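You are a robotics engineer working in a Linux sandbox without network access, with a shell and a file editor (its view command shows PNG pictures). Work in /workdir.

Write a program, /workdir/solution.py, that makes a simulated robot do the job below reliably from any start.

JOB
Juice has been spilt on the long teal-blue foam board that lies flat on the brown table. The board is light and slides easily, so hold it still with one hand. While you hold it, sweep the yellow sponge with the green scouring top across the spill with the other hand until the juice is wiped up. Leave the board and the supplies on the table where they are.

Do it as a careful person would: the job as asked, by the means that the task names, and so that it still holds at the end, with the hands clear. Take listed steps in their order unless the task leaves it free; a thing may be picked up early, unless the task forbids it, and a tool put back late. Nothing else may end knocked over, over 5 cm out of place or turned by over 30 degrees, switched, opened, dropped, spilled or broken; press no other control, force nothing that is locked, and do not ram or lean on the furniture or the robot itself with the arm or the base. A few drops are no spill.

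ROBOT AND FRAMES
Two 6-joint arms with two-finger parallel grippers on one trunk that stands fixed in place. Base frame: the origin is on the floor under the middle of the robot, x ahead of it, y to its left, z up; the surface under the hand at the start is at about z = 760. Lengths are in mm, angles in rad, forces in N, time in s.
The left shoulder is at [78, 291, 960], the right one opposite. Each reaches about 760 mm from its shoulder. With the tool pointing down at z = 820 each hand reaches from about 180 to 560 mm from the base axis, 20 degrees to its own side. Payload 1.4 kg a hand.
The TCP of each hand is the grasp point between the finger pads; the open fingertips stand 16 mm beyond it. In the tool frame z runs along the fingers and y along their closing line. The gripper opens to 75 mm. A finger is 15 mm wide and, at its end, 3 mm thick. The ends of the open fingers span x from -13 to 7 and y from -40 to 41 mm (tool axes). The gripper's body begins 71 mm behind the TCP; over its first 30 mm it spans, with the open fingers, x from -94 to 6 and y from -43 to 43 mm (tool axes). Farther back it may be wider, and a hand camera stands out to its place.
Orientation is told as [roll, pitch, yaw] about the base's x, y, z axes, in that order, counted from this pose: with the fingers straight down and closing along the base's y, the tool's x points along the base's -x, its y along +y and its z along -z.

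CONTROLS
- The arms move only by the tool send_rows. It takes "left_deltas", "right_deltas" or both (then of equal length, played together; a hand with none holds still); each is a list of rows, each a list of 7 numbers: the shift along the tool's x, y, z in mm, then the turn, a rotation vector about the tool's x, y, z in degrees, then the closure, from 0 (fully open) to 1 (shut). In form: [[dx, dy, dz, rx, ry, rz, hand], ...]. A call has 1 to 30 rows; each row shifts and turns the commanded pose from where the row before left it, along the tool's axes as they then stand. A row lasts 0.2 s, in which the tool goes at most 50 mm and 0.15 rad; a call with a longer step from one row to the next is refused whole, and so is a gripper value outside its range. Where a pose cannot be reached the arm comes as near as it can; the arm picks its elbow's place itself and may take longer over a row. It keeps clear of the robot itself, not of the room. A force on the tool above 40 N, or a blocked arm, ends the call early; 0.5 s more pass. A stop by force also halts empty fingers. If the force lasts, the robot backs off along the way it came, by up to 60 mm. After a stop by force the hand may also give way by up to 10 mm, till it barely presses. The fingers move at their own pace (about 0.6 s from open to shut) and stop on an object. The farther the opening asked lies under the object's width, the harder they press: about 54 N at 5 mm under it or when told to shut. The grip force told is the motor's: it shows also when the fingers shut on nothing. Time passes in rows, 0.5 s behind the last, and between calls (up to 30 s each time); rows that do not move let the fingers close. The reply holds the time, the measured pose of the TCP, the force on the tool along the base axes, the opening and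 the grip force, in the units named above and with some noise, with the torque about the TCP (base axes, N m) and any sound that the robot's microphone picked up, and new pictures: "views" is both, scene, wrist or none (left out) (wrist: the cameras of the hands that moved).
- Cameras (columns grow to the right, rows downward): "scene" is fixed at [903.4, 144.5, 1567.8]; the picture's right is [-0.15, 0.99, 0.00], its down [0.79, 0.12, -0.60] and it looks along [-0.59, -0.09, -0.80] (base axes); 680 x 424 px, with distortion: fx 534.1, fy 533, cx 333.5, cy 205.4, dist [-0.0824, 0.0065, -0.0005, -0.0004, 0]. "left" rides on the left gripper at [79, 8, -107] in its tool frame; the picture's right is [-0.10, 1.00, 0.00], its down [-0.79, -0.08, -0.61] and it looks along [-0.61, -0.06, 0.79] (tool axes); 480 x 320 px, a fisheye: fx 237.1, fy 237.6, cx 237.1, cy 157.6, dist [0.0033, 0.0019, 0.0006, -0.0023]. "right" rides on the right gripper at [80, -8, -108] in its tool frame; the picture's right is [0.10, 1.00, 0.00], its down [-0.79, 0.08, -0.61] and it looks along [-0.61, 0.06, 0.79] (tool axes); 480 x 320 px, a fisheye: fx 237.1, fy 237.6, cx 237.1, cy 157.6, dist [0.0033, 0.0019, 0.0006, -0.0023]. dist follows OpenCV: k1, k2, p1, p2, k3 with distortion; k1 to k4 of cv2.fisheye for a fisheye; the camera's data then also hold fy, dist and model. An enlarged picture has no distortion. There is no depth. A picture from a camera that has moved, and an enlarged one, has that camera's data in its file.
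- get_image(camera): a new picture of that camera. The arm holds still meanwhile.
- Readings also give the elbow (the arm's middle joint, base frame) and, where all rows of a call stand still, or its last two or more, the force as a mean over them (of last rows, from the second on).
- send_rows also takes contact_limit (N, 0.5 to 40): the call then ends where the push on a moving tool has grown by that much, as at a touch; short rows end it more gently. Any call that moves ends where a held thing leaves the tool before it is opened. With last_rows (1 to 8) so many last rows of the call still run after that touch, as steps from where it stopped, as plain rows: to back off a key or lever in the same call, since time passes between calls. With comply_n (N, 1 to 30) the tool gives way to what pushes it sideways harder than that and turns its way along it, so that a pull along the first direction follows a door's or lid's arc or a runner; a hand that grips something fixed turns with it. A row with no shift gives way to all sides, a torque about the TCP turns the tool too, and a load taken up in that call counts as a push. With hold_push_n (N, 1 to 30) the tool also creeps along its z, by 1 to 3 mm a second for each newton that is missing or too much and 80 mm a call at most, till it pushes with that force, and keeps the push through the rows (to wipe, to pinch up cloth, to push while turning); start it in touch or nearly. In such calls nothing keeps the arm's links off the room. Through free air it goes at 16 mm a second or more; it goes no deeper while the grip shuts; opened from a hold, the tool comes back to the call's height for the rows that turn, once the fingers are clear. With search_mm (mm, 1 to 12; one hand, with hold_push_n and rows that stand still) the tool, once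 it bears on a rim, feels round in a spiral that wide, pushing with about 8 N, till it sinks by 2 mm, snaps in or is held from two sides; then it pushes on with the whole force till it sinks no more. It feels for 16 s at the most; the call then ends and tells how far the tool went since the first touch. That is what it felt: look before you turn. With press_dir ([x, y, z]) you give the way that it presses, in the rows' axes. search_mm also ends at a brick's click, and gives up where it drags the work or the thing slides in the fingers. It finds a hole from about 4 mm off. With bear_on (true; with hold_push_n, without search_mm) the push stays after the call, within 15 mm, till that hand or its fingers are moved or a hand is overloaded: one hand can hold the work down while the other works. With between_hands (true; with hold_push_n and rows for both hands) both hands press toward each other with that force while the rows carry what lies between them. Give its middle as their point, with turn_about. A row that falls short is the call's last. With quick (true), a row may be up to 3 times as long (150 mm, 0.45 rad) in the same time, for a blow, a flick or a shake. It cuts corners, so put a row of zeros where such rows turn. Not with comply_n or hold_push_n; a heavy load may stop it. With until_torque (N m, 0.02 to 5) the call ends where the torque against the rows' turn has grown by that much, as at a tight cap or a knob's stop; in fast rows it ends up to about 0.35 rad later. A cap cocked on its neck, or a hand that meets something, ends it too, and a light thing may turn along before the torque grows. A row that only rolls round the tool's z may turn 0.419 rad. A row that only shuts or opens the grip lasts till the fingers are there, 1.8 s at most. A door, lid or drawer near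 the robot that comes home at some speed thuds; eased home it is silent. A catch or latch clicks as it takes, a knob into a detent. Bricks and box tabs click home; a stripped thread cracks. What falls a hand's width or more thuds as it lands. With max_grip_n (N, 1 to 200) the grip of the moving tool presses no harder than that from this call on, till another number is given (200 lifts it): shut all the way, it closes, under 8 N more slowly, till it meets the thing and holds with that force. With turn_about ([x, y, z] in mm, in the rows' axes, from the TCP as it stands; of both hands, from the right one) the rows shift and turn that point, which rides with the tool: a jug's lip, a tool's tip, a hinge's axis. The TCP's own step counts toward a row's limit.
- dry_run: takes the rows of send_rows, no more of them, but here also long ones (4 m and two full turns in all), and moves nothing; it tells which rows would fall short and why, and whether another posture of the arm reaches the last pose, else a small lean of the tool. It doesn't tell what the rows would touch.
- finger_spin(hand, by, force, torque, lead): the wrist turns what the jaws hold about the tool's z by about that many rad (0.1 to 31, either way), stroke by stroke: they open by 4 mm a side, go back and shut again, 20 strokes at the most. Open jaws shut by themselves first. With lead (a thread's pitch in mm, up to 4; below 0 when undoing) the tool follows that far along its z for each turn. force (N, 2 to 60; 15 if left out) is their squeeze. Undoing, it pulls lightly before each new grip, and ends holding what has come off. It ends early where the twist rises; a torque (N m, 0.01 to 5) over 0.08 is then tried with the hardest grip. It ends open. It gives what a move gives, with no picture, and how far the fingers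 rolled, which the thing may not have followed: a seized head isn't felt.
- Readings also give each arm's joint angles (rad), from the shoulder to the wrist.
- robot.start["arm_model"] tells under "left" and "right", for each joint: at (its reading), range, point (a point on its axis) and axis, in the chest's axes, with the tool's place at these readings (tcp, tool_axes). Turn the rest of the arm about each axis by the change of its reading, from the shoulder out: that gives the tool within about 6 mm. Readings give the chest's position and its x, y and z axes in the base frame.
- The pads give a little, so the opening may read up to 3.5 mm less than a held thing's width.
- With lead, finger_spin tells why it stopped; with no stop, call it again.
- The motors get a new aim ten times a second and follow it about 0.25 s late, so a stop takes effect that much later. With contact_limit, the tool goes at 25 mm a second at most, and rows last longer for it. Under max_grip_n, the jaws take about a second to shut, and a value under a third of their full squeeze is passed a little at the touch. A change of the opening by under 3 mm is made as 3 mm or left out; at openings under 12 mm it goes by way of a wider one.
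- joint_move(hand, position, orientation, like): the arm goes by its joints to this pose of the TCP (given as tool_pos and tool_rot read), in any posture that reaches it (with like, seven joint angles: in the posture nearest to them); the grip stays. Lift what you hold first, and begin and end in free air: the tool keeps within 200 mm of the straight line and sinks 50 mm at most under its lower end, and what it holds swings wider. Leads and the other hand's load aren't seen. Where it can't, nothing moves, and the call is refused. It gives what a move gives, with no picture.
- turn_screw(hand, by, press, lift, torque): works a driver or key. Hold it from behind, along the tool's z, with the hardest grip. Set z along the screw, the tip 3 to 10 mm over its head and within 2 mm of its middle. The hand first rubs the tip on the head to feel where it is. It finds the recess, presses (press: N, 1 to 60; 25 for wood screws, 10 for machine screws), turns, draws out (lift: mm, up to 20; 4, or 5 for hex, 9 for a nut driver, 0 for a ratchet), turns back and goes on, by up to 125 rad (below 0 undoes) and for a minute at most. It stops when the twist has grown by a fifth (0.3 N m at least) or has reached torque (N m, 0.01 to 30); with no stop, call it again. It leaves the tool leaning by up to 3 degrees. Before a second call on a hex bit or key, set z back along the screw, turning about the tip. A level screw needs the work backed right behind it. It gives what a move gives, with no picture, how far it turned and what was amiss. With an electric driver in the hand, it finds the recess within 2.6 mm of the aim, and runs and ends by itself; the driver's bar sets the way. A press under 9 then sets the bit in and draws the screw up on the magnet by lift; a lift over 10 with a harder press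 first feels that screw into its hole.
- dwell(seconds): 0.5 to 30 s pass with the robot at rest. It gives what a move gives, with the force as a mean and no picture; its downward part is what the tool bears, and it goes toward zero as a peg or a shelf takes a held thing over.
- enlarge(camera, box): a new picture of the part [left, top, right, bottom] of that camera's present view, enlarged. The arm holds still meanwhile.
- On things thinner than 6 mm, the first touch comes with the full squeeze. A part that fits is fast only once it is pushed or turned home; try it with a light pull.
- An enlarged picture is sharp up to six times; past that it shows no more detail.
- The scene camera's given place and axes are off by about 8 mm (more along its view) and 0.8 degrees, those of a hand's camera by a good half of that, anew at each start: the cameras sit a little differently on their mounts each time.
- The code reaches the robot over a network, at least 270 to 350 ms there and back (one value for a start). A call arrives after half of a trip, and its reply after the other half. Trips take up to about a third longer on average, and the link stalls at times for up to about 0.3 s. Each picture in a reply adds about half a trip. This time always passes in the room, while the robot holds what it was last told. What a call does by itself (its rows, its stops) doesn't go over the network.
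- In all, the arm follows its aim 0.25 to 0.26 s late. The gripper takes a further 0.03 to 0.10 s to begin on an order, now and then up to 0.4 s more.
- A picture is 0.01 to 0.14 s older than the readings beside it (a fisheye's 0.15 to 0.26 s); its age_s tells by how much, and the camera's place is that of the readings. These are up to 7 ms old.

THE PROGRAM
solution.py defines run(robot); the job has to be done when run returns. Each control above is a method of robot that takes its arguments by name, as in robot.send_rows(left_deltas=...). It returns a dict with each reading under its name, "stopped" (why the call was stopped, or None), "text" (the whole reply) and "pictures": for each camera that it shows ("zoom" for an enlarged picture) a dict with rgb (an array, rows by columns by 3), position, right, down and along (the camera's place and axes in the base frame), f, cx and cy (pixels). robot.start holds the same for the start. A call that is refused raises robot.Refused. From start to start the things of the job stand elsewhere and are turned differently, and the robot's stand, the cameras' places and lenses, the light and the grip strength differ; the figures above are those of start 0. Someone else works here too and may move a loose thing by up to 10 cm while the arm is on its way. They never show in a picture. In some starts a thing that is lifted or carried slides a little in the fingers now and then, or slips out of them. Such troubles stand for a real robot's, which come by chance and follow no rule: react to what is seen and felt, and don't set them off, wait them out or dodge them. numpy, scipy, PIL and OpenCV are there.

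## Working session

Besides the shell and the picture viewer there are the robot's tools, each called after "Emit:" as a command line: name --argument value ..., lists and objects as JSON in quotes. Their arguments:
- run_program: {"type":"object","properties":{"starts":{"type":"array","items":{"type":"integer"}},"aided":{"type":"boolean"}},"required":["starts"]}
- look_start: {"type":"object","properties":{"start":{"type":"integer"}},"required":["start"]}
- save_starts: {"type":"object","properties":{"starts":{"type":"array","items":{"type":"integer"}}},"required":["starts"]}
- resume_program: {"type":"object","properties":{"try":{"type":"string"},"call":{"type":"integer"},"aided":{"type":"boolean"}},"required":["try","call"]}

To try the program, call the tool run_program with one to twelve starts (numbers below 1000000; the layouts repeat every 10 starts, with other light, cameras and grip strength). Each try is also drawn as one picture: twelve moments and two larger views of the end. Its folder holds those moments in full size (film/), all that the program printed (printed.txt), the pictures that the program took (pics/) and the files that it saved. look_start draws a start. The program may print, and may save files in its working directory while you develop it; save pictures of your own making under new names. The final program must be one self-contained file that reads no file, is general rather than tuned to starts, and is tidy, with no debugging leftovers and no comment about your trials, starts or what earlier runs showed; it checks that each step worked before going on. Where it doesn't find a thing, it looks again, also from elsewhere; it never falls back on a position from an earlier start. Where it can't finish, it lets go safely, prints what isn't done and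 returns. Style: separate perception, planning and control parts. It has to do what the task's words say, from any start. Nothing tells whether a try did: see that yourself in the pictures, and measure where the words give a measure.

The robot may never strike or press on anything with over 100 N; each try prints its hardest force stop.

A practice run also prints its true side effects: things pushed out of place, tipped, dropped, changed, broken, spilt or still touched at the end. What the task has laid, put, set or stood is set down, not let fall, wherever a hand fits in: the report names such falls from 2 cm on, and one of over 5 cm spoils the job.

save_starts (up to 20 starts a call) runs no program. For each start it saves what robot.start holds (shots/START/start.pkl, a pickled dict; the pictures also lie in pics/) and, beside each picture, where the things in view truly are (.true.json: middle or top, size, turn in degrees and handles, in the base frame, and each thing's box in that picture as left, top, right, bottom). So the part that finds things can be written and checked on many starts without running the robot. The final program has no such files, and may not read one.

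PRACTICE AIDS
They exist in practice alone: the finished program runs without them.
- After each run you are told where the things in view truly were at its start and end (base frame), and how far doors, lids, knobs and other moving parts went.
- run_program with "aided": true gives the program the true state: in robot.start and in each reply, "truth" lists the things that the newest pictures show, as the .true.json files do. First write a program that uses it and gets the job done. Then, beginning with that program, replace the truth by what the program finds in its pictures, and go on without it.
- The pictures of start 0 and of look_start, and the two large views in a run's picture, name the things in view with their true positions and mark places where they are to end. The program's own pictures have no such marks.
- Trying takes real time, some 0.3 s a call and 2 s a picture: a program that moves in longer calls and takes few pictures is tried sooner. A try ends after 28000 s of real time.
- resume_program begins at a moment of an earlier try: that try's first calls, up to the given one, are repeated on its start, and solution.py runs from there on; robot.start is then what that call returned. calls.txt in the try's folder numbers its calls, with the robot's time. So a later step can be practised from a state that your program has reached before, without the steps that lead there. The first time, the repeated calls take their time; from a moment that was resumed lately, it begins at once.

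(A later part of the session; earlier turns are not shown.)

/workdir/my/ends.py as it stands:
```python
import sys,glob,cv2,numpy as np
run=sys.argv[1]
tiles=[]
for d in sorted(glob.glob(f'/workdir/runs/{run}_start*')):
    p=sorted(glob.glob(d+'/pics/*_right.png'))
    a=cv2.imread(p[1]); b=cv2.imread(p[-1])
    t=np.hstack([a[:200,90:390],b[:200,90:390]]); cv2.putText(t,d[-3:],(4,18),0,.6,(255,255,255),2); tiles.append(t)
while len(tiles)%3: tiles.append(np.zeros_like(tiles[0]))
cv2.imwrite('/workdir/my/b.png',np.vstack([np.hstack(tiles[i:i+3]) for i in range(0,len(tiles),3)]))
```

View /workdir/runs/030_start629/film.png

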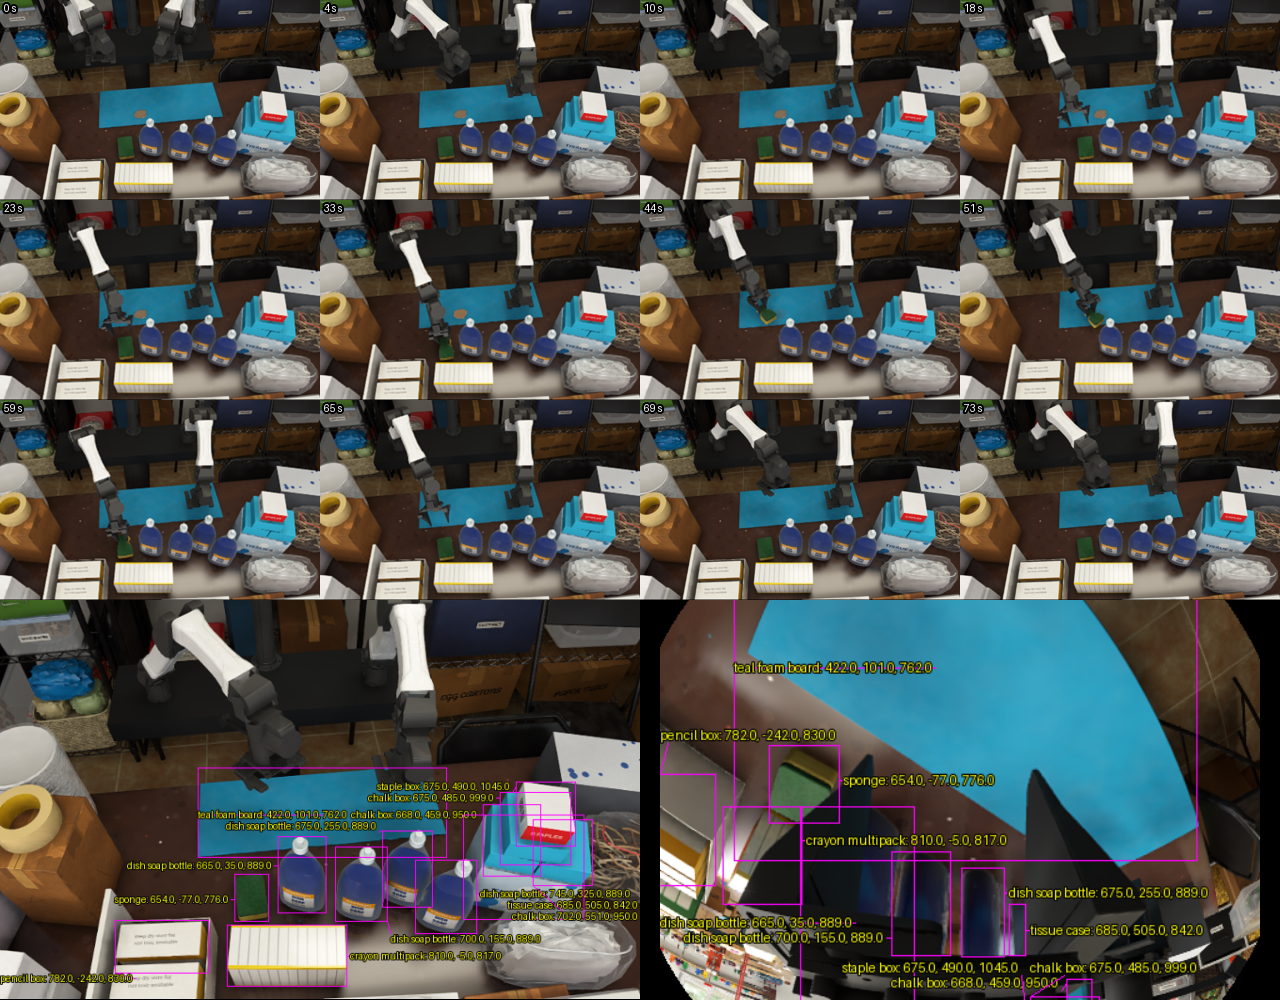

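View /workdir/my/b.png

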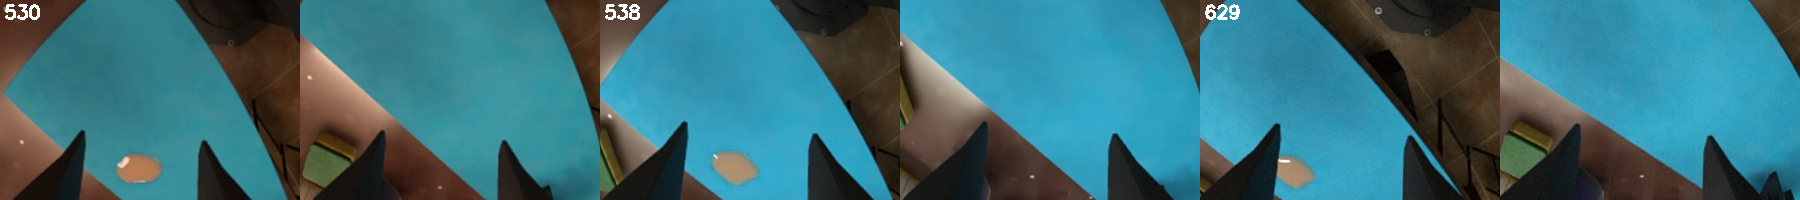

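Emit:
run_program --starts '[700,711,722,733,744,755,766,777,788,799,801,812]'

```text
start 700: the program ran to its end; ended at 72 s after 21 calls; force stops 0; side effects: none; picture: runs/031_start700/film.png
truly, at the start (base frame, mm): teal foam board middle [371.0, 86.0, 762.0], turned 83.0 degrees; sponge middle [607.0, -74.0, 776.0]; dish soap bottle middle [615.0, 35.0, 889.0], turned 68.0 degrees; dish soap bottle middle [650.0, 155.0, 889.0], turned 70.0 degrees; dish soap bottle middle [625.0, 255.0, 889.0], turned 62.0 degrees; tall brown box middle [540.0, -470.0, 887.0], turned 80.0 degrees; masking tape roll middle [530.0, -475.0, 1039.0], turned 90.0 degrees; paper plate pack middle [350.0, -545.0, 895.0], turned 90.0 degrees
truly, at the end (base frame, mm): teal foam board middle [372.0, 87.0, 762.0], turned 83.0 degrees; sponge middle [601.0, -74.0, 776.0]; dish soap bottle middle [625.0, 255.0, 889.0], turned 62.0 degrees; dish soap bottle middle [615.0, 35.0, 889.0], turned 68.0 degrees; dish soap bottle middle [650.0, 155.0, 889.0], turned 70.0 degrees; chalk box middle [618.0, 459.0, 950.0], turned 70.0 degrees; dish soap bottle middle [695.0, 325.0, 889.0], turned 65.0 degrees; chalk box middle [625.0, 485.0, 999.0], turned 74.0 degrees; tissue case middle [635.0, 505.0, 842.0], turned 70.0 degrees; staple box middle [625.0, 490.0, 1045.0], turned 74.0 degrees; chalk box middle [652.0, 551.0, 950.0], turned 70.0 degrees; crayon multipack middle [760.0, -5.0, 817.0], turned 84.0 degrees; pencil box middle [732.0, -242.0, 830.0], turned 87.0 degrees; tall brown box middle [540.0, -470.0, 887.0], turned 80.0 degrees
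The juice is wiped up and the sponge is back in its place.

start 711: the program ran to its end; ended at 77 s after 21 calls; force stops 0; side effects: none; picture: runs/031_start711/film.png
truly, at the start (base frame, mm): teal foam board middle [320.0, 150.0, 762.0], turned 90.0 degrees; sponge middle [509.0, -257.0, 776.0]; masking tape roll middle [480.0, -425.0, 1039.0], turned 90.0 degrees; dish soap bottle middle [565.0, 85.0, 889.0], turned 68.0 degrees; tall brown box middle [490.0, -420.0, 887.0], turned 80.0 degrees; paper plate pack middle [300.0, -495.0, 895.0], turned 90.0 degrees; dish soap bottle middle [600.0, 205.0, 889.0], turned 70.0 degrees; dish soap bottle middle [575.0, 305.0, 889.0], turned 62.0 degrees; pencil box middle [682.0, -192.0, 830.0], turned 87.0 degrees
truly, at the end (base frame, mm): teal foam board middle [321.0, 154.0, 762.0], turned 90.0 degrees; sponge middle [508.0, -256.0, 776.0]; dish soap bottle middle [565.0, 85.0, 889.0], turned 68.0 degrees; dish soap bottle middle [575.0, 305.0, 889.0], turned 62.0 degrees; chalk box middle [568.0, 509.0, 950.0], turned 70.0 degrees; dish soap bottle middle [600.0, 205.0, 889.0], turned 70.0 degrees; dish soap bottle middle [645.0, 375.0, 889.0], turned 65.0 degrees; chalk box middle [575.0, 535.0, 999.0], turned 74.0 degrees; tissue case middle [585.0, 555.0, 842.0], turned 70.0 degrees; staple box middle [575.0, 540.0, 1045.0], turned 74.0 degrees; crayon multipack middle [710.0, 45.0, 817.0], turned 84.0 degrees; chalk box middle [602.0, 601.0, 950.0], turned 70.0 degrees; pencil box middle [682.0, -192.0, 830.0], turned 87.0 degrees
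truly, parts that move: lavender stick box right flap turns from -88 (shut) to 60 (open) degrees: 12 at the start, 12 to 12 on the way, 12 at the end
The juice is wiped up and the sponge is back in its place.

start 722: the program ran to its end; ended at 79 s after 20 calls; force stops 0; side effects: none; picture: runs/031_start722/film.png
truly, at the start (base frame, mm): teal foam board middle [370.0, 200.0, 762.0], turned 90.0 degrees; sponge middle [554.0, -139.0, 776.0]; dish soap bottle middle [615.0, 135.0, 889.0], turned 68.0 degrees; dish soap bottle middle [625.0, 355.0, 889.0], turned 62.0 degrees; dish soap bottle middle [650.0, 255.0, 889.0], turned 70.0 degrees; paper plate pack middle [350.0, -445.0, 895.0], turned 90.0 degrees; dish soap bottle middle [695.0, 425.0, 889.0], turned 65.0 degrees; chalk box middle [618.0, 559.0, 950.0], turned 70.0 degrees; masking tape roll middle [530.0, -375.0, 1039.0], turned 90.0 degrees; tall brown box middle [540.0, -370.0, 887.0], turned 80.0 degrees; chalk box middle [625.0, 585.0, 999.0], turned 74.0 degrees; crayon multipack middle [760.0, 95.0, 817.0], turned 84.0 degrees
truly, at the end (base frame, mm): teal foam board middle [371.0, 203.0, 762.0], turned 90.0 degrees; sponge middle [546.0, -139.0, 776.0]; dish soap bottle middle [615.0, 135.0, 889.0], turned 68.0 degrees; dish soap bottle middle [625.0, 355.0, 889.0], turned 62.0 degrees; chalk box middle [618.0, 559.0, 950.0], turned 70.0 degrees; dish soap bottle middle [650.0, 255.0, 889.0], turned 70.0 degrees; dish soap bottle middle [695.0, 425.0, 889.0], turned 65.0 degrees; tissue case middle [635.0, 605.0, 842.0], turned 70.0 degrees; chalk box middle [625.0, 585.0, 999.0], turned 74.0 degrees; staple box middle [625.0, 590.0, 1045.0], turned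 74.0 degrees; crayon multipack middle [760.0, 95.0, 817.0], turned 84.0 degrees; chalk box middle [652.0, 651.0, 950.0], turned 70.0 degrees; pencil box middle [732.0, -142.0, 830.0], turned 87.0 degrees
truly, parts that move: lavender stick box right flap turns from -88 (shut) to 60 (open) degrees: 12 at the start, 12 to 12 on the way, 12 at the end
The juice is wiped up and the sponge is back in its place.

start 733: the program ran to its end; ended at 80 s after 21 calls; force stops 0; side effects: none; picture: runs/031_start733/film.png
truly, at the start (base frame, mm): teal foam board middle [370.0, 150.0, 762.0], turned 90.0 degrees; sponge middle [523.0, -231.0, 776.0]; dish soap bottle middle [615.0, 85.0, 889.0], turned 68.0 degrees; dish soap bottle middle [650.0, 205.0, 889.0], turned 70.0 degrees; paper plate pack middle [350.0, -495.0, 895.0], turned 90.0 degrees; masking tape roll middle [530.0, -425.0, 1039.0], turned 90.0 degrees; tall brown box middle [540.0, -420.0, 887.0], turned 80.0 degrees; dish soap bottle middle [625.0, 305.0, 889.0], turned 62.0 degrees
truly, at the end (base frame, mm): teal foam board middle [371.0, 151.0, 762.0], turned 90.0 degrees; sponge middle [523.0, -230.0, 776.0]; dish soap bottle middle [615.0, 85.0, 889.0], turned 68.0 degrees; dish soap bottle middle [625.0, 305.0, 889.0], turned 62.0 degrees; dish soap bottle middle [650.0, 205.0, 889.0], turned 70.0 degrees; chalk box middle [618.0, 509.0, 950.0], turned 70.0 degrees; dish soap bottle middle [695.0, 375.0, 889.0], turned 65.0 degrees; chalk box middle [625.0, 535.0, 999.0], turned 74.0 degrees; tissue case middle [635.0, 555.0, 842.0], turned 70.0 degrees; staple box middle [625.0, 540.0, 1045.0], turned 74.0 degrees; crayon multipack middle [760.0, 45.0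, 817.0], turned 84.0 degrees; chalk box middle [652.0, 601.0, 950.0], turned 70.0 degrees; pencil box middle [732.0, -192.0, 830.0], turned 87.0 degrees
truly, parts that move: lavender stick box right flap turns from -88 (shut) to 60 (open) degrees: 12 at the start, 12 to 12 on the way, 12 at the end
The juice is wiped up and the sponge is back in its place.

start 744: the program ran to its end; ended at 72 s after 20 calls; force stops 0; side effects: none; picture: runs/031_start744/film.png
truly, at the start (base frame, mm): teal foam board middle [370.0, 150.0, 762.0], turned 90.0 degrees; sponge middle [624.0, -29.0, 776.0]; dish soap bottle middle [615.0, 85.0, 889.0], turned 68.0 degrees; dish soap bottle middle [650.0, 205.0, 889.0], turned 70.0 degrees; dish soap bottle middle [625.0, 305.0, 889.0], turned 62.0 degrees; tall brown box middle [540.0, -420.0, 887.0], turned 80.0 degrees; masking tape roll middle [530.0, -425.0, 1039.0], turned 90.0 degrees; paper plate pack middle [350.0, -495.0, 895.0], turned 90.0 degrees; pencil box middle [732.0, -192.0, 830.0], turned 87.0 degrees
truly, at the end (base frame, mm): teal foam board middle [371.0, 152.0, 762.0], turned 90.0 degrees; sponge middle [622.0, -27.0, 776.0]; dish soap bottle middle [615.0, 85.0, 889.0], turned 68.0 degrees; dish soap bottle middle [625.0, 305.0, 889.0], turned 62.0 degrees; dish soap bottle middle [650.0, 205.0, 889.0], turned 70.0 degrees; chalk box middle [618.0, 509.0, 950.0], turned 70.0 degrees; dish soap bottle middle [695.0, 375.0, 889.0], turned 65.0 degrees; chalk box middle [625.0, 535.0, 999.0], turned 74.0 degrees; tissue case middle [635.0, 555.0, 842.0], turned 70.0 degrees; staple box middle [625.0, 540.0, 1045.0], turned 74.0 degrees; crayon multipack middle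 [760.0, 45.0, 817.0], turned 84.0 degrees; chalk box middle [652.0, 601.0, 950.0], turned 70.0 degrees; pencil box middle [732.0, -192.0, 830.0], turned 87.0 degrees
The juice is wiped up and the sponge is back in its place.

start 755: the program ran to its end; ended at 73 s after 21 calls; force stops 0; side effects: none; picture: runs/031_start755/film.png
truly, at the start (base frame, mm): teal foam board middle [370.0, 100.0, 762.0], turned 90.0 degrees; sponge middle [572.0, -150.0, 776.0]; dish soap bottle middle [625.0, 255.0, 889.0], turned 62.0 degrees; dish soap bottle middle [650.0, 155.0, 889.0], turned 70.0 degrees; dish soap bottle middle [615.0, 35.0, 889.0], turned 68.0 degrees; tall brown box middle [540.0, -470.0, 887.0], turned 80.0 degrees; masking tape roll middle [530.0, -475.0, 1039.0], turned 90.0 degrees; paper plate pack middle [350.0, -545.0, 895.0], turned 90.0 degrees; dish soap bottle middle [695.0, 325.0, 889.0], turned 65.0 degrees; chalk box middle [618.0, 459.0, 950.0], turned 70.0 degrees; chalk box middle [625.0, 485.0, 999.0], turned 74.0 degrees; staple box middle [625.0, 490.0, 1045.0], turned 74.0 degrees; pencil box middle [732.0, -242.0, 830.0], turned 87.0 degrees; tissue case middle [635.0, 505.0, 842.0], turned 70.0 degrees; chalk box middle [652.0, 551.0, 950.0], turned 70.0 degrees; crayon multipack middle [760.0, -5.0, 817.0], turned 84.0 degrees
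truly, at the end (base frame, mm): teal foam board middle [371.0, 101.0, 762.0], turned 90.0 degrees; sponge middle [574.0, -148.0, 776.0]; dish soap bottle middle [615.0, 35.0, 889.0], turned 68.0 degrees; dish soap bottle middle [625.0, 255.0, 889.0], turned 62.0 degrees; dish soap bottle middle [650.0, 155.0, 889.0], turned 70.0 degrees; chalk box middle [618.0, 459.0, 950.0], turned 70.0 degrees; dish soap bottle middle [695.0, 325.0, 889.0], turned 65.0 degrees; chalk box middle [625.0, 485.0, 999.0], turned 74.0 degrees; tissue case middle [635.0, 505.0, 842.0], turned 70.0 degrees; staple box middle [625.0, 490.0, 1045.0], turned 74.0 degrees; crayon multipack middle [760.0, -5.0, 817.0], turned 84.0 degrees; chalk box middle [652.0, 551.0, 950.0], turned 70.0 degrees; pencil box middle [732.0, -242.0, 830.0], turned 87.0 degrees
The juice is wiped up and the sponge is back in its place.

start 766: the program ran to its end; ended at 83 s after 21 calls; force stops 0; side effects: none; picture: runs/031_start766/film.png
truly, at the start (base frame, mm): teal foam board middle [311.0, 216.0, 762.0], turned 89.0 degrees; sponge middle [487.0, -205.0, 776.0]; dish soap bottle middle [565.0, 135.0, 889.0], turned 68.0 degrees; dish soap bottle middle [600.0, 255.0, 889.0], turned 70.0 degrees; dish soap bottle middle [575.0, 355.0, 889.0], turned 62.0 degrees; tall brown box middle [490.0, -370.0, 887.0], turned 80.0 degrees; masking tape roll middle [480.0, -375.0, 1039.0], turned 90.0 degrees; paper plate pack middle [300.0, -445.0, 895.0], turned 90.0 degrees; crayon multipack middle [710.0, 95.0, 817.0], turned 84.0 degrees; pencil box middle [682.0, -142.0, 830.0], turned 87.0 degrees; dish soap bottle middle [645.0, 425.0, 889.0], turned 65.0 degrees
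truly, at the end (base frame, mm): teal foam board middle [311.0, 217.0, 762.0], turned 89.0 degrees; sponge middle [488.0, -204.0, 776.0]; dish soap bottle middle [565.0, 135.0, 889.0], turned 68.0 degrees; dish soap bottle middle [575.0, 355.0, 889.0], turned 62.0 degrees; chalk box middle [568.0, 559.0, 950.0], turned 70.0 degrees; dish soap bottle middle [600.0, 255.0, 889.0], turned 70.0 degrees; dish soap bottle middle [645.0, 425.0, 889.0], turned 65.0 degrees; chalk box middle [575.0, 585.0, 999.0], turned 74.0 degrees; tissue case middle [585.0, 605.0, 842.0], turned 70.0 degrees; staple box middle [575.0, 590.0, 1045.0], turned 74.0 degrees; chalk box middle [602.0, 651.0, 950.0], turned 70.0 degrees; crayon multipack middle [710.0, 95.0, 817.0], turned 84.0 degrees; pencil box middle [682.0, -142.0, 830.0], turned 87.0 degrees
The juice is wiped up and the sponge is back in its place.

start 777: the program ran to its end; ended at 71 s after 20 calls; force stops 0; side effects: none; picture: runs/031_start777/film.png
truly, at the start (base frame, mm): teal foam board middle [370.0, 150.0, 762.0], turned 90.0 degrees; sponge middle [497.0, -220.0, 776.0]; dish soap bottle middle [615.0, 85.0, 889.0], turned 68.0 degrees; dish soap bottle middle [650.0, 205.0, 889.0], turned 70.0 degrees; dish soap bottle middle [625.0, 305.0, 889.0], turned 62.0 degrees; paper plate pack middle [350.0, -495.0, 895.0], turned 90.0 degrees; tall brown box middle [540.0, -420.0, 887.0], turned 80.0 degrees; masking tape roll middle [530.0, -425.0, 1039.0], turned 90.0 degrees; dish soap bottle middle [695.0, 375.0, 889.0], turned 65.0 degrees; crayon multipack middle [760.0, 45.0, 817.0], turned 84.0 degrees; chalk box middle [618.0, 509.0, 950.0], turned 70.0 degrees; pencil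 box middle [732.0, -192.0, 830.0], turned 87.0 degrees
truly, at the end (base frame, mm): teal foam board middle [371.0, 150.0, 762.0], turned 90.0 degrees; sponge middle [494.0, -225.0, 776.0]; dish soap bottle middle [615.0, 85.0, 889.0], turned 68.0 degrees; dish soap bottle middle [625.0, 305.0, 889.0], turned 62.0 degrees; dish soap bottle middle [650.0, 205.0, 889.0], turned 70.0 degrees; chalk box middle [618.0, 509.0, 950.0], turned 70.0 degrees; dish soap bottle middle [695.0, 375.0, 889.0], turned 65.0 degrees; chalk box middle [625.0, 535.0, 999.0], turned 74.0 degrees; tissue case middle [635.0, 555.0, 842.0], turned 70.0 degrees; staple box middle [625.0, 540.0, 1045.0], turned 74.0 degrees; crayon multipack middle [760.0, 45.0, 817.0], turned 84.0 degrees; chalk box middle [652.0, 601.0, 950.0], turned 70.0 degrees; pencil box middle [732.0, -192.0, 830.0], turned 87.0 degrees
truly, parts that move: lavender stick box right flap turns from -88 (shut) to 60 (open) degrees: 12 at the start, 12 to 12 on the way, 12 at the end
The juice is wiped up and the sponge is back in its place.

start 788: the program ran to its end; ended at 70 s after 21 calls; force stops 0; side effects: none; picture: runs/031_start788/film.png
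truly, at the start (base frame, mm): teal foam board middle [370.0, 150.0, 762.0], turned 90.0 degrees; sponge middle [568.0, -98.0, 776.0]; dish soap bottle middle [625.0, 305.0, 889.0], turned 62.0 degrees; dish soap bottle middle [615.0, 85.0, 889.0], turned 68.0 degrees; dish soap bottle middle [650.0, 205.0, 889.0], turned 70.0 degrees; masking tape roll middle [530.0, -425.0, 1039.0], turned 90.0 degrees; dish soap bottle middle [695.0, 375.0, 889.0], turned 65.0 degrees; tall brown box middle [540.0, -420.0, 887.0], turned 80.0 degrees; chalk box middle [618.0, 509.0, 950.0], turned 70.0 degrees; paper plate pack middle [350.0, -495.0, 895.0], turned 90.0 degrees; chalk box middle [625.0, 535.0, 999.0], turned 74.0 degrees; staple box middle [625.0, 540.0, 1045.0], turned 74.0 degrees
truly, at the end (base frame, mm): teal foam board middle [371.0, 150.0, 762.0], turned 90.0 degrees; sponge middle [560.0, -97.0, 776.0]; dish soap bottle middle [625.0, 305.0, 889.0], turned 62.0 degrees; dish soap bottle middle [615.0, 85.0, 889.0], turned 68.0 degrees; dish soap bottle middle [650.0, 205.0, 889.0], turned 70.0 degrees; chalk box middle [618.0, 509.0, 950.0], turned 70.0 degrees; dish soap bottle middle [695.0, 375.0, 889.0], turned 65.0 degrees; chalk box middle [625.0, 535.0, 999.0], turned 74.0 degrees; tissue case middle [635.0, 555.0, 842.0], turned 70.0 degrees; staple box middle [625.0, 540.0, 1045.0], turned 74.0 degrees; chalk box middle [652.0, 601.0, 950.0], turned 70.0 degrees; crayon multipack middle [760.0, 45.0, 817.0], turned 84.0 degrees; pencil box middle [732.0, -192.0, 830.0], turned 87.0 degrees
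The juice is wiped up and the sponge is back in its place.

start 799: the program ran to its end; ended at 71 s after 20 calls; force stops 0; side effects: none; picture: runs/031_start799/film.png
truly, at the start (base frame, mm): teal foam board middle [420.0, 100.0, 762.0], turned 90.0 degrees; sponge middle [650.0, -76.0, 776.0]; dish soap bottle middle [665.0, 35.0, 889.0], turned 68.0 degrees; dish soap bottle middle [675.0, 255.0, 889.0], turned 62.0 degrees; dish soap bottle middle [700.0, 155.0, 889.0], turned 70.0 degrees; paper plate pack middle [400.0, -545.0, 895.0], turned 90.0 degrees; masking tape roll middle [580.0, -475.0, 1039.0], turned 90.0 degrees
truly, at the end (base frame, mm): teal foam board middle [422.0, 101.0, 762.0], turned 90.0 degrees; sponge middle [646.0, -75.0, 776.0]; dish soap bottle middle [665.0, 35.0, 889.0], turned 68.0 degrees; dish soap bottle middle [675.0, 255.0, 889.0], turned 62.0 degrees; dish soap bottle middle [700.0, 155.0, 889.0], turned 70.0 degrees; chalk box middle [668.0, 459.0, 950.0], turned 70.0 degrees; dish soap bottle middle [745.0, 325.0, 889.0], turned 65.0 degrees; chalk box middle [675.0, 485.0, 999.0], turned 74.0 degrees; tissue case middle [685.0, 505.0, 842.0], turned 70.0 degrees; staple box middle [675.0, 490.0, 1045.0], turned 74.0 degrees; crayon multipack middle [810.0, -5.0, 817.0], turned 84.0 degrees; chalk box middle [702.0, 551.0, 950.0], turned 70.0 degrees; pencil box middle [782.0, -242.0, 830.0], turned 87.0 degrees
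The juice is wiped up and the sponge is back in its place.

start 801: the program ran to its end; ended at 77 s after 20 calls; force stops 0; side effects: none; picture: runs/031_start801/film.png
truly, at the start (base frame, mm): teal foam board middle [320.0, 150.0, 762.0], turned 90.0 degrees; sponge middle [509.0, -257.0, 776.0]; masking tape roll middle [480.0, -425.0, 1039.0], turned 90.0 degrees; dish soap bottle middle [565.0, 85.0, 889.0], turned 68.0 degrees; tall brown box middle [490.0, -420.0, 887.0], turned 80.0 degrees; paper plate pack middle [300.0, -495.0, 895.0], turned 90.0 degrees; dish soap bottle middle [600.0, 205.0, 889.0], turned 70.0 degrees; dish soap bottle middle [575.0, 305.0, 889.0], turned 62.0 degrees; pencil box middle [682.0, -192.0, 830.0], turned 87.0 degrees
truly, at the end (base frame, mm): teal foam board middle [321.0, 153.0, 762.0], turned 90.0 degrees; sponge middle [505.0, -258.0, 776.0]; dish soap bottle middle [565.0, 85.0, 889.0], turned 68.0 degrees; dish soap bottle middle [575.0, 305.0, 889.0], turned 62.0 degrees; chalk box middle [568.0, 509.0, 950.0], turned 70.0 degrees; dish soap bottle middle [600.0, 205.0, 889.0], turned 70.0 degrees; dish soap bottle middle [645.0, 375.0, 889.0], turned 65.0 degrees; chalk box middle [575.0, 535.0, 999.0], turned 74.0 degrees; tissue case middle [585.0, 555.0, 842.0], turned 70.0 degrees; staple box middle [575.0, 540.0, 1045.0], turned 74.0 degrees; crayon multipack middle [710.0, 45.0, 817.0], turned 84.0 degrees; chalk box middle [602.0, 601.0, 950.0], turned 70.0 degrees; pencil box middle [682.0, -192.0, 830.0], turned 87.0 degrees
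truly, parts that move: lavender stick box right flap turns from -88 (shut) to 60 (open) degrees: 12 at the start, 12 to 12 on the way, 12 at the end
The juice is wiped up and the sponge is back in its place.

start 812: the program ran to its end; ended at 79 s after 20 calls; force stops 0; side effects: none; picture: runs/031_start812/film.png
truly, at the start (base frame, mm): teal foam board middle [370.0, 200.0, 762.0], turned 90.0 degrees; sponge middle [554.0, -139.0, 776.0]; dish soap bottle middle [615.0, 135.0, 889.0], turned 68.0 degrees; paper plate pack middle [350.0, -445.0, 895.0], turned 90.0 degrees; dish soap bottle middle [650.0, 255.0, 889.0], turned 70.0 degrees; masking tape roll middle [530.0, -375.0, 1039.0], turned 90.0 degrees; dish soap bottle middle [625.0, 355.0, 889.0], turned 62.0 degrees; tall brown box middle [540.0, -370.0, 887.0], turned 80.0 degrees
truly, at the end (base frame, mm): teal foam board middle [372.0, 202.0, 762.0], turned 90.0 degrees; sponge middle [550.0, -137.0, 776.0]; dish soap bottle middle [615.0, 135.0, 889.0], turned 68.0 degrees; dish soap bottle middle [625.0, 355.0, 889.0], turned 62.0 degrees; chalk box middle [618.0, 559.0, 950.0], turned 70.0 degrees; dish soap bottle middle [650.0, 255.0, 889.0], turned 70.0 degrees; dish soap bottle middle [695.0, 425.0, 889.0], turned 65.0 degrees; tissue case middle [635.0, 605.0, 842.0], turned 70.0 degrees; chalk box middle [625.0, 585.0, 999.0], turned 74.0 degrees; staple box middle [625.0, 590.0, 1045.0], turned 74.0 degrees; crayon multipack middle [760.0, 95.0, 817.0], turned 84.0 degrees; chalk box middle [652.0, 651.0, 950.0], turned 70.0 degrees; pencil box middle [732.0, -142.0, 830.0], turned 87.0 degrees
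truly, parts that move: lavender stick box right flap turns from -88 (shut) to 60 (open) degrees: 12 at the start, 12 to 12 on the way, 12 at the end
The juice is wiped up and the sponge is back in its place.
```

```bash
cd /workdir; export OMP_NUM_THREADS=1; python3 my/ends.py 031; ls runs/031_start700/film | tail -5; grep -h . runs/031_start*/printed.txt | sort | uniq -c; python3 - <<'E'
import glob,cv2,numpy as np
t=[]
for d in sorted(glob.glob('/workdir/runs/031_start*')):
    f=cv2.imread(d+'/film.png')
    a=cv2.resize(f[0:200,0:320],(448,280)); b=cv2.resize(f[400:600,960:1280],(448,280))
    x=np.hstack([a[40:240,60:380],b[40:240,60:380]]); cv2.putText(x,d[-3:],(4,18),0,.6,(255,255,255),2); t.append(x)
cv2.imwrite('/workdir/my/c.png',np.vstack([np.hstack(t[i:i+3]) for i in range(0,12,3)]))
E
cmp solution.py my/main.py && echo same
```

```text
07_50s.png
08_55s.png
09_60s.png
10_68s.png
11_72s.png
     12 The juice is wiped up and the sponge is back in its place.
same
```

View /workdir/my/b.png

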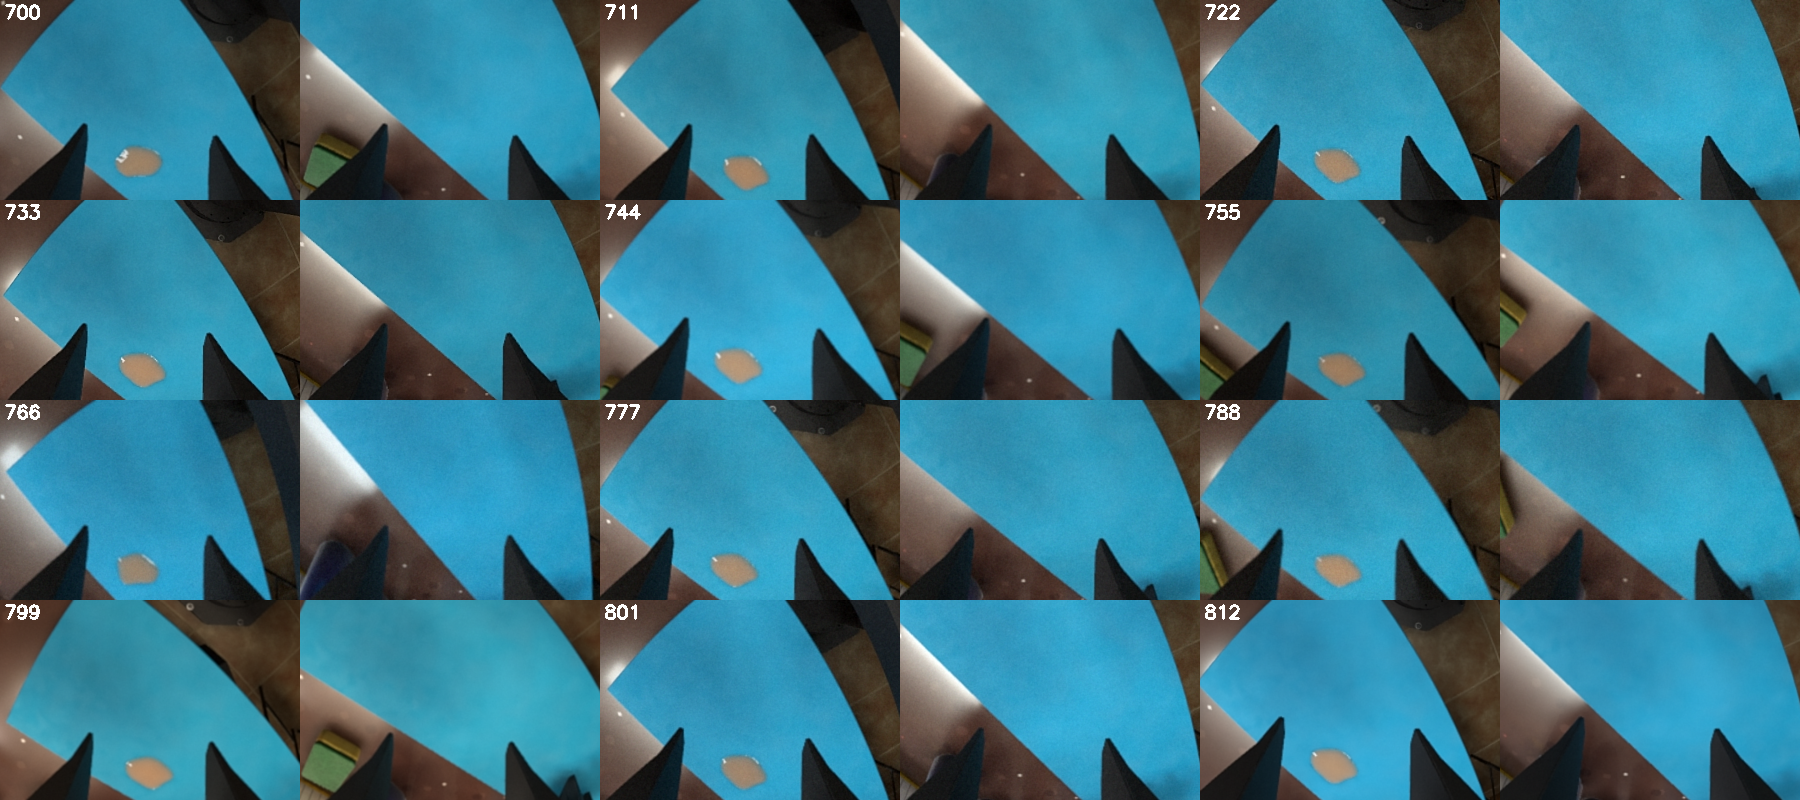

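View /workdir/my/c.png

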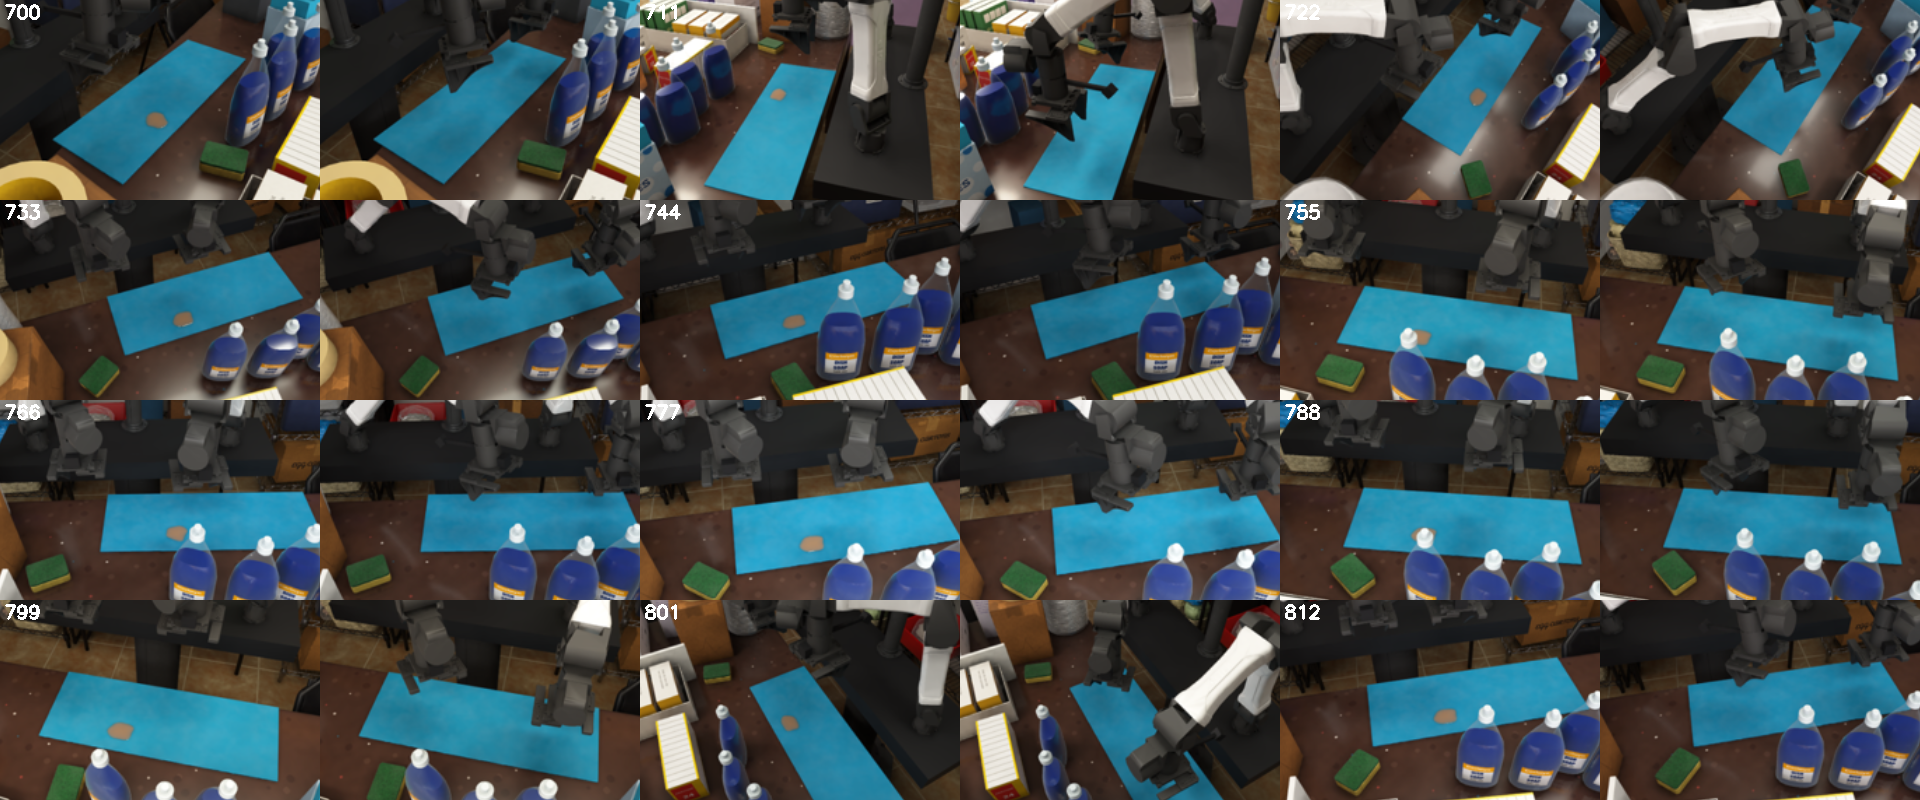

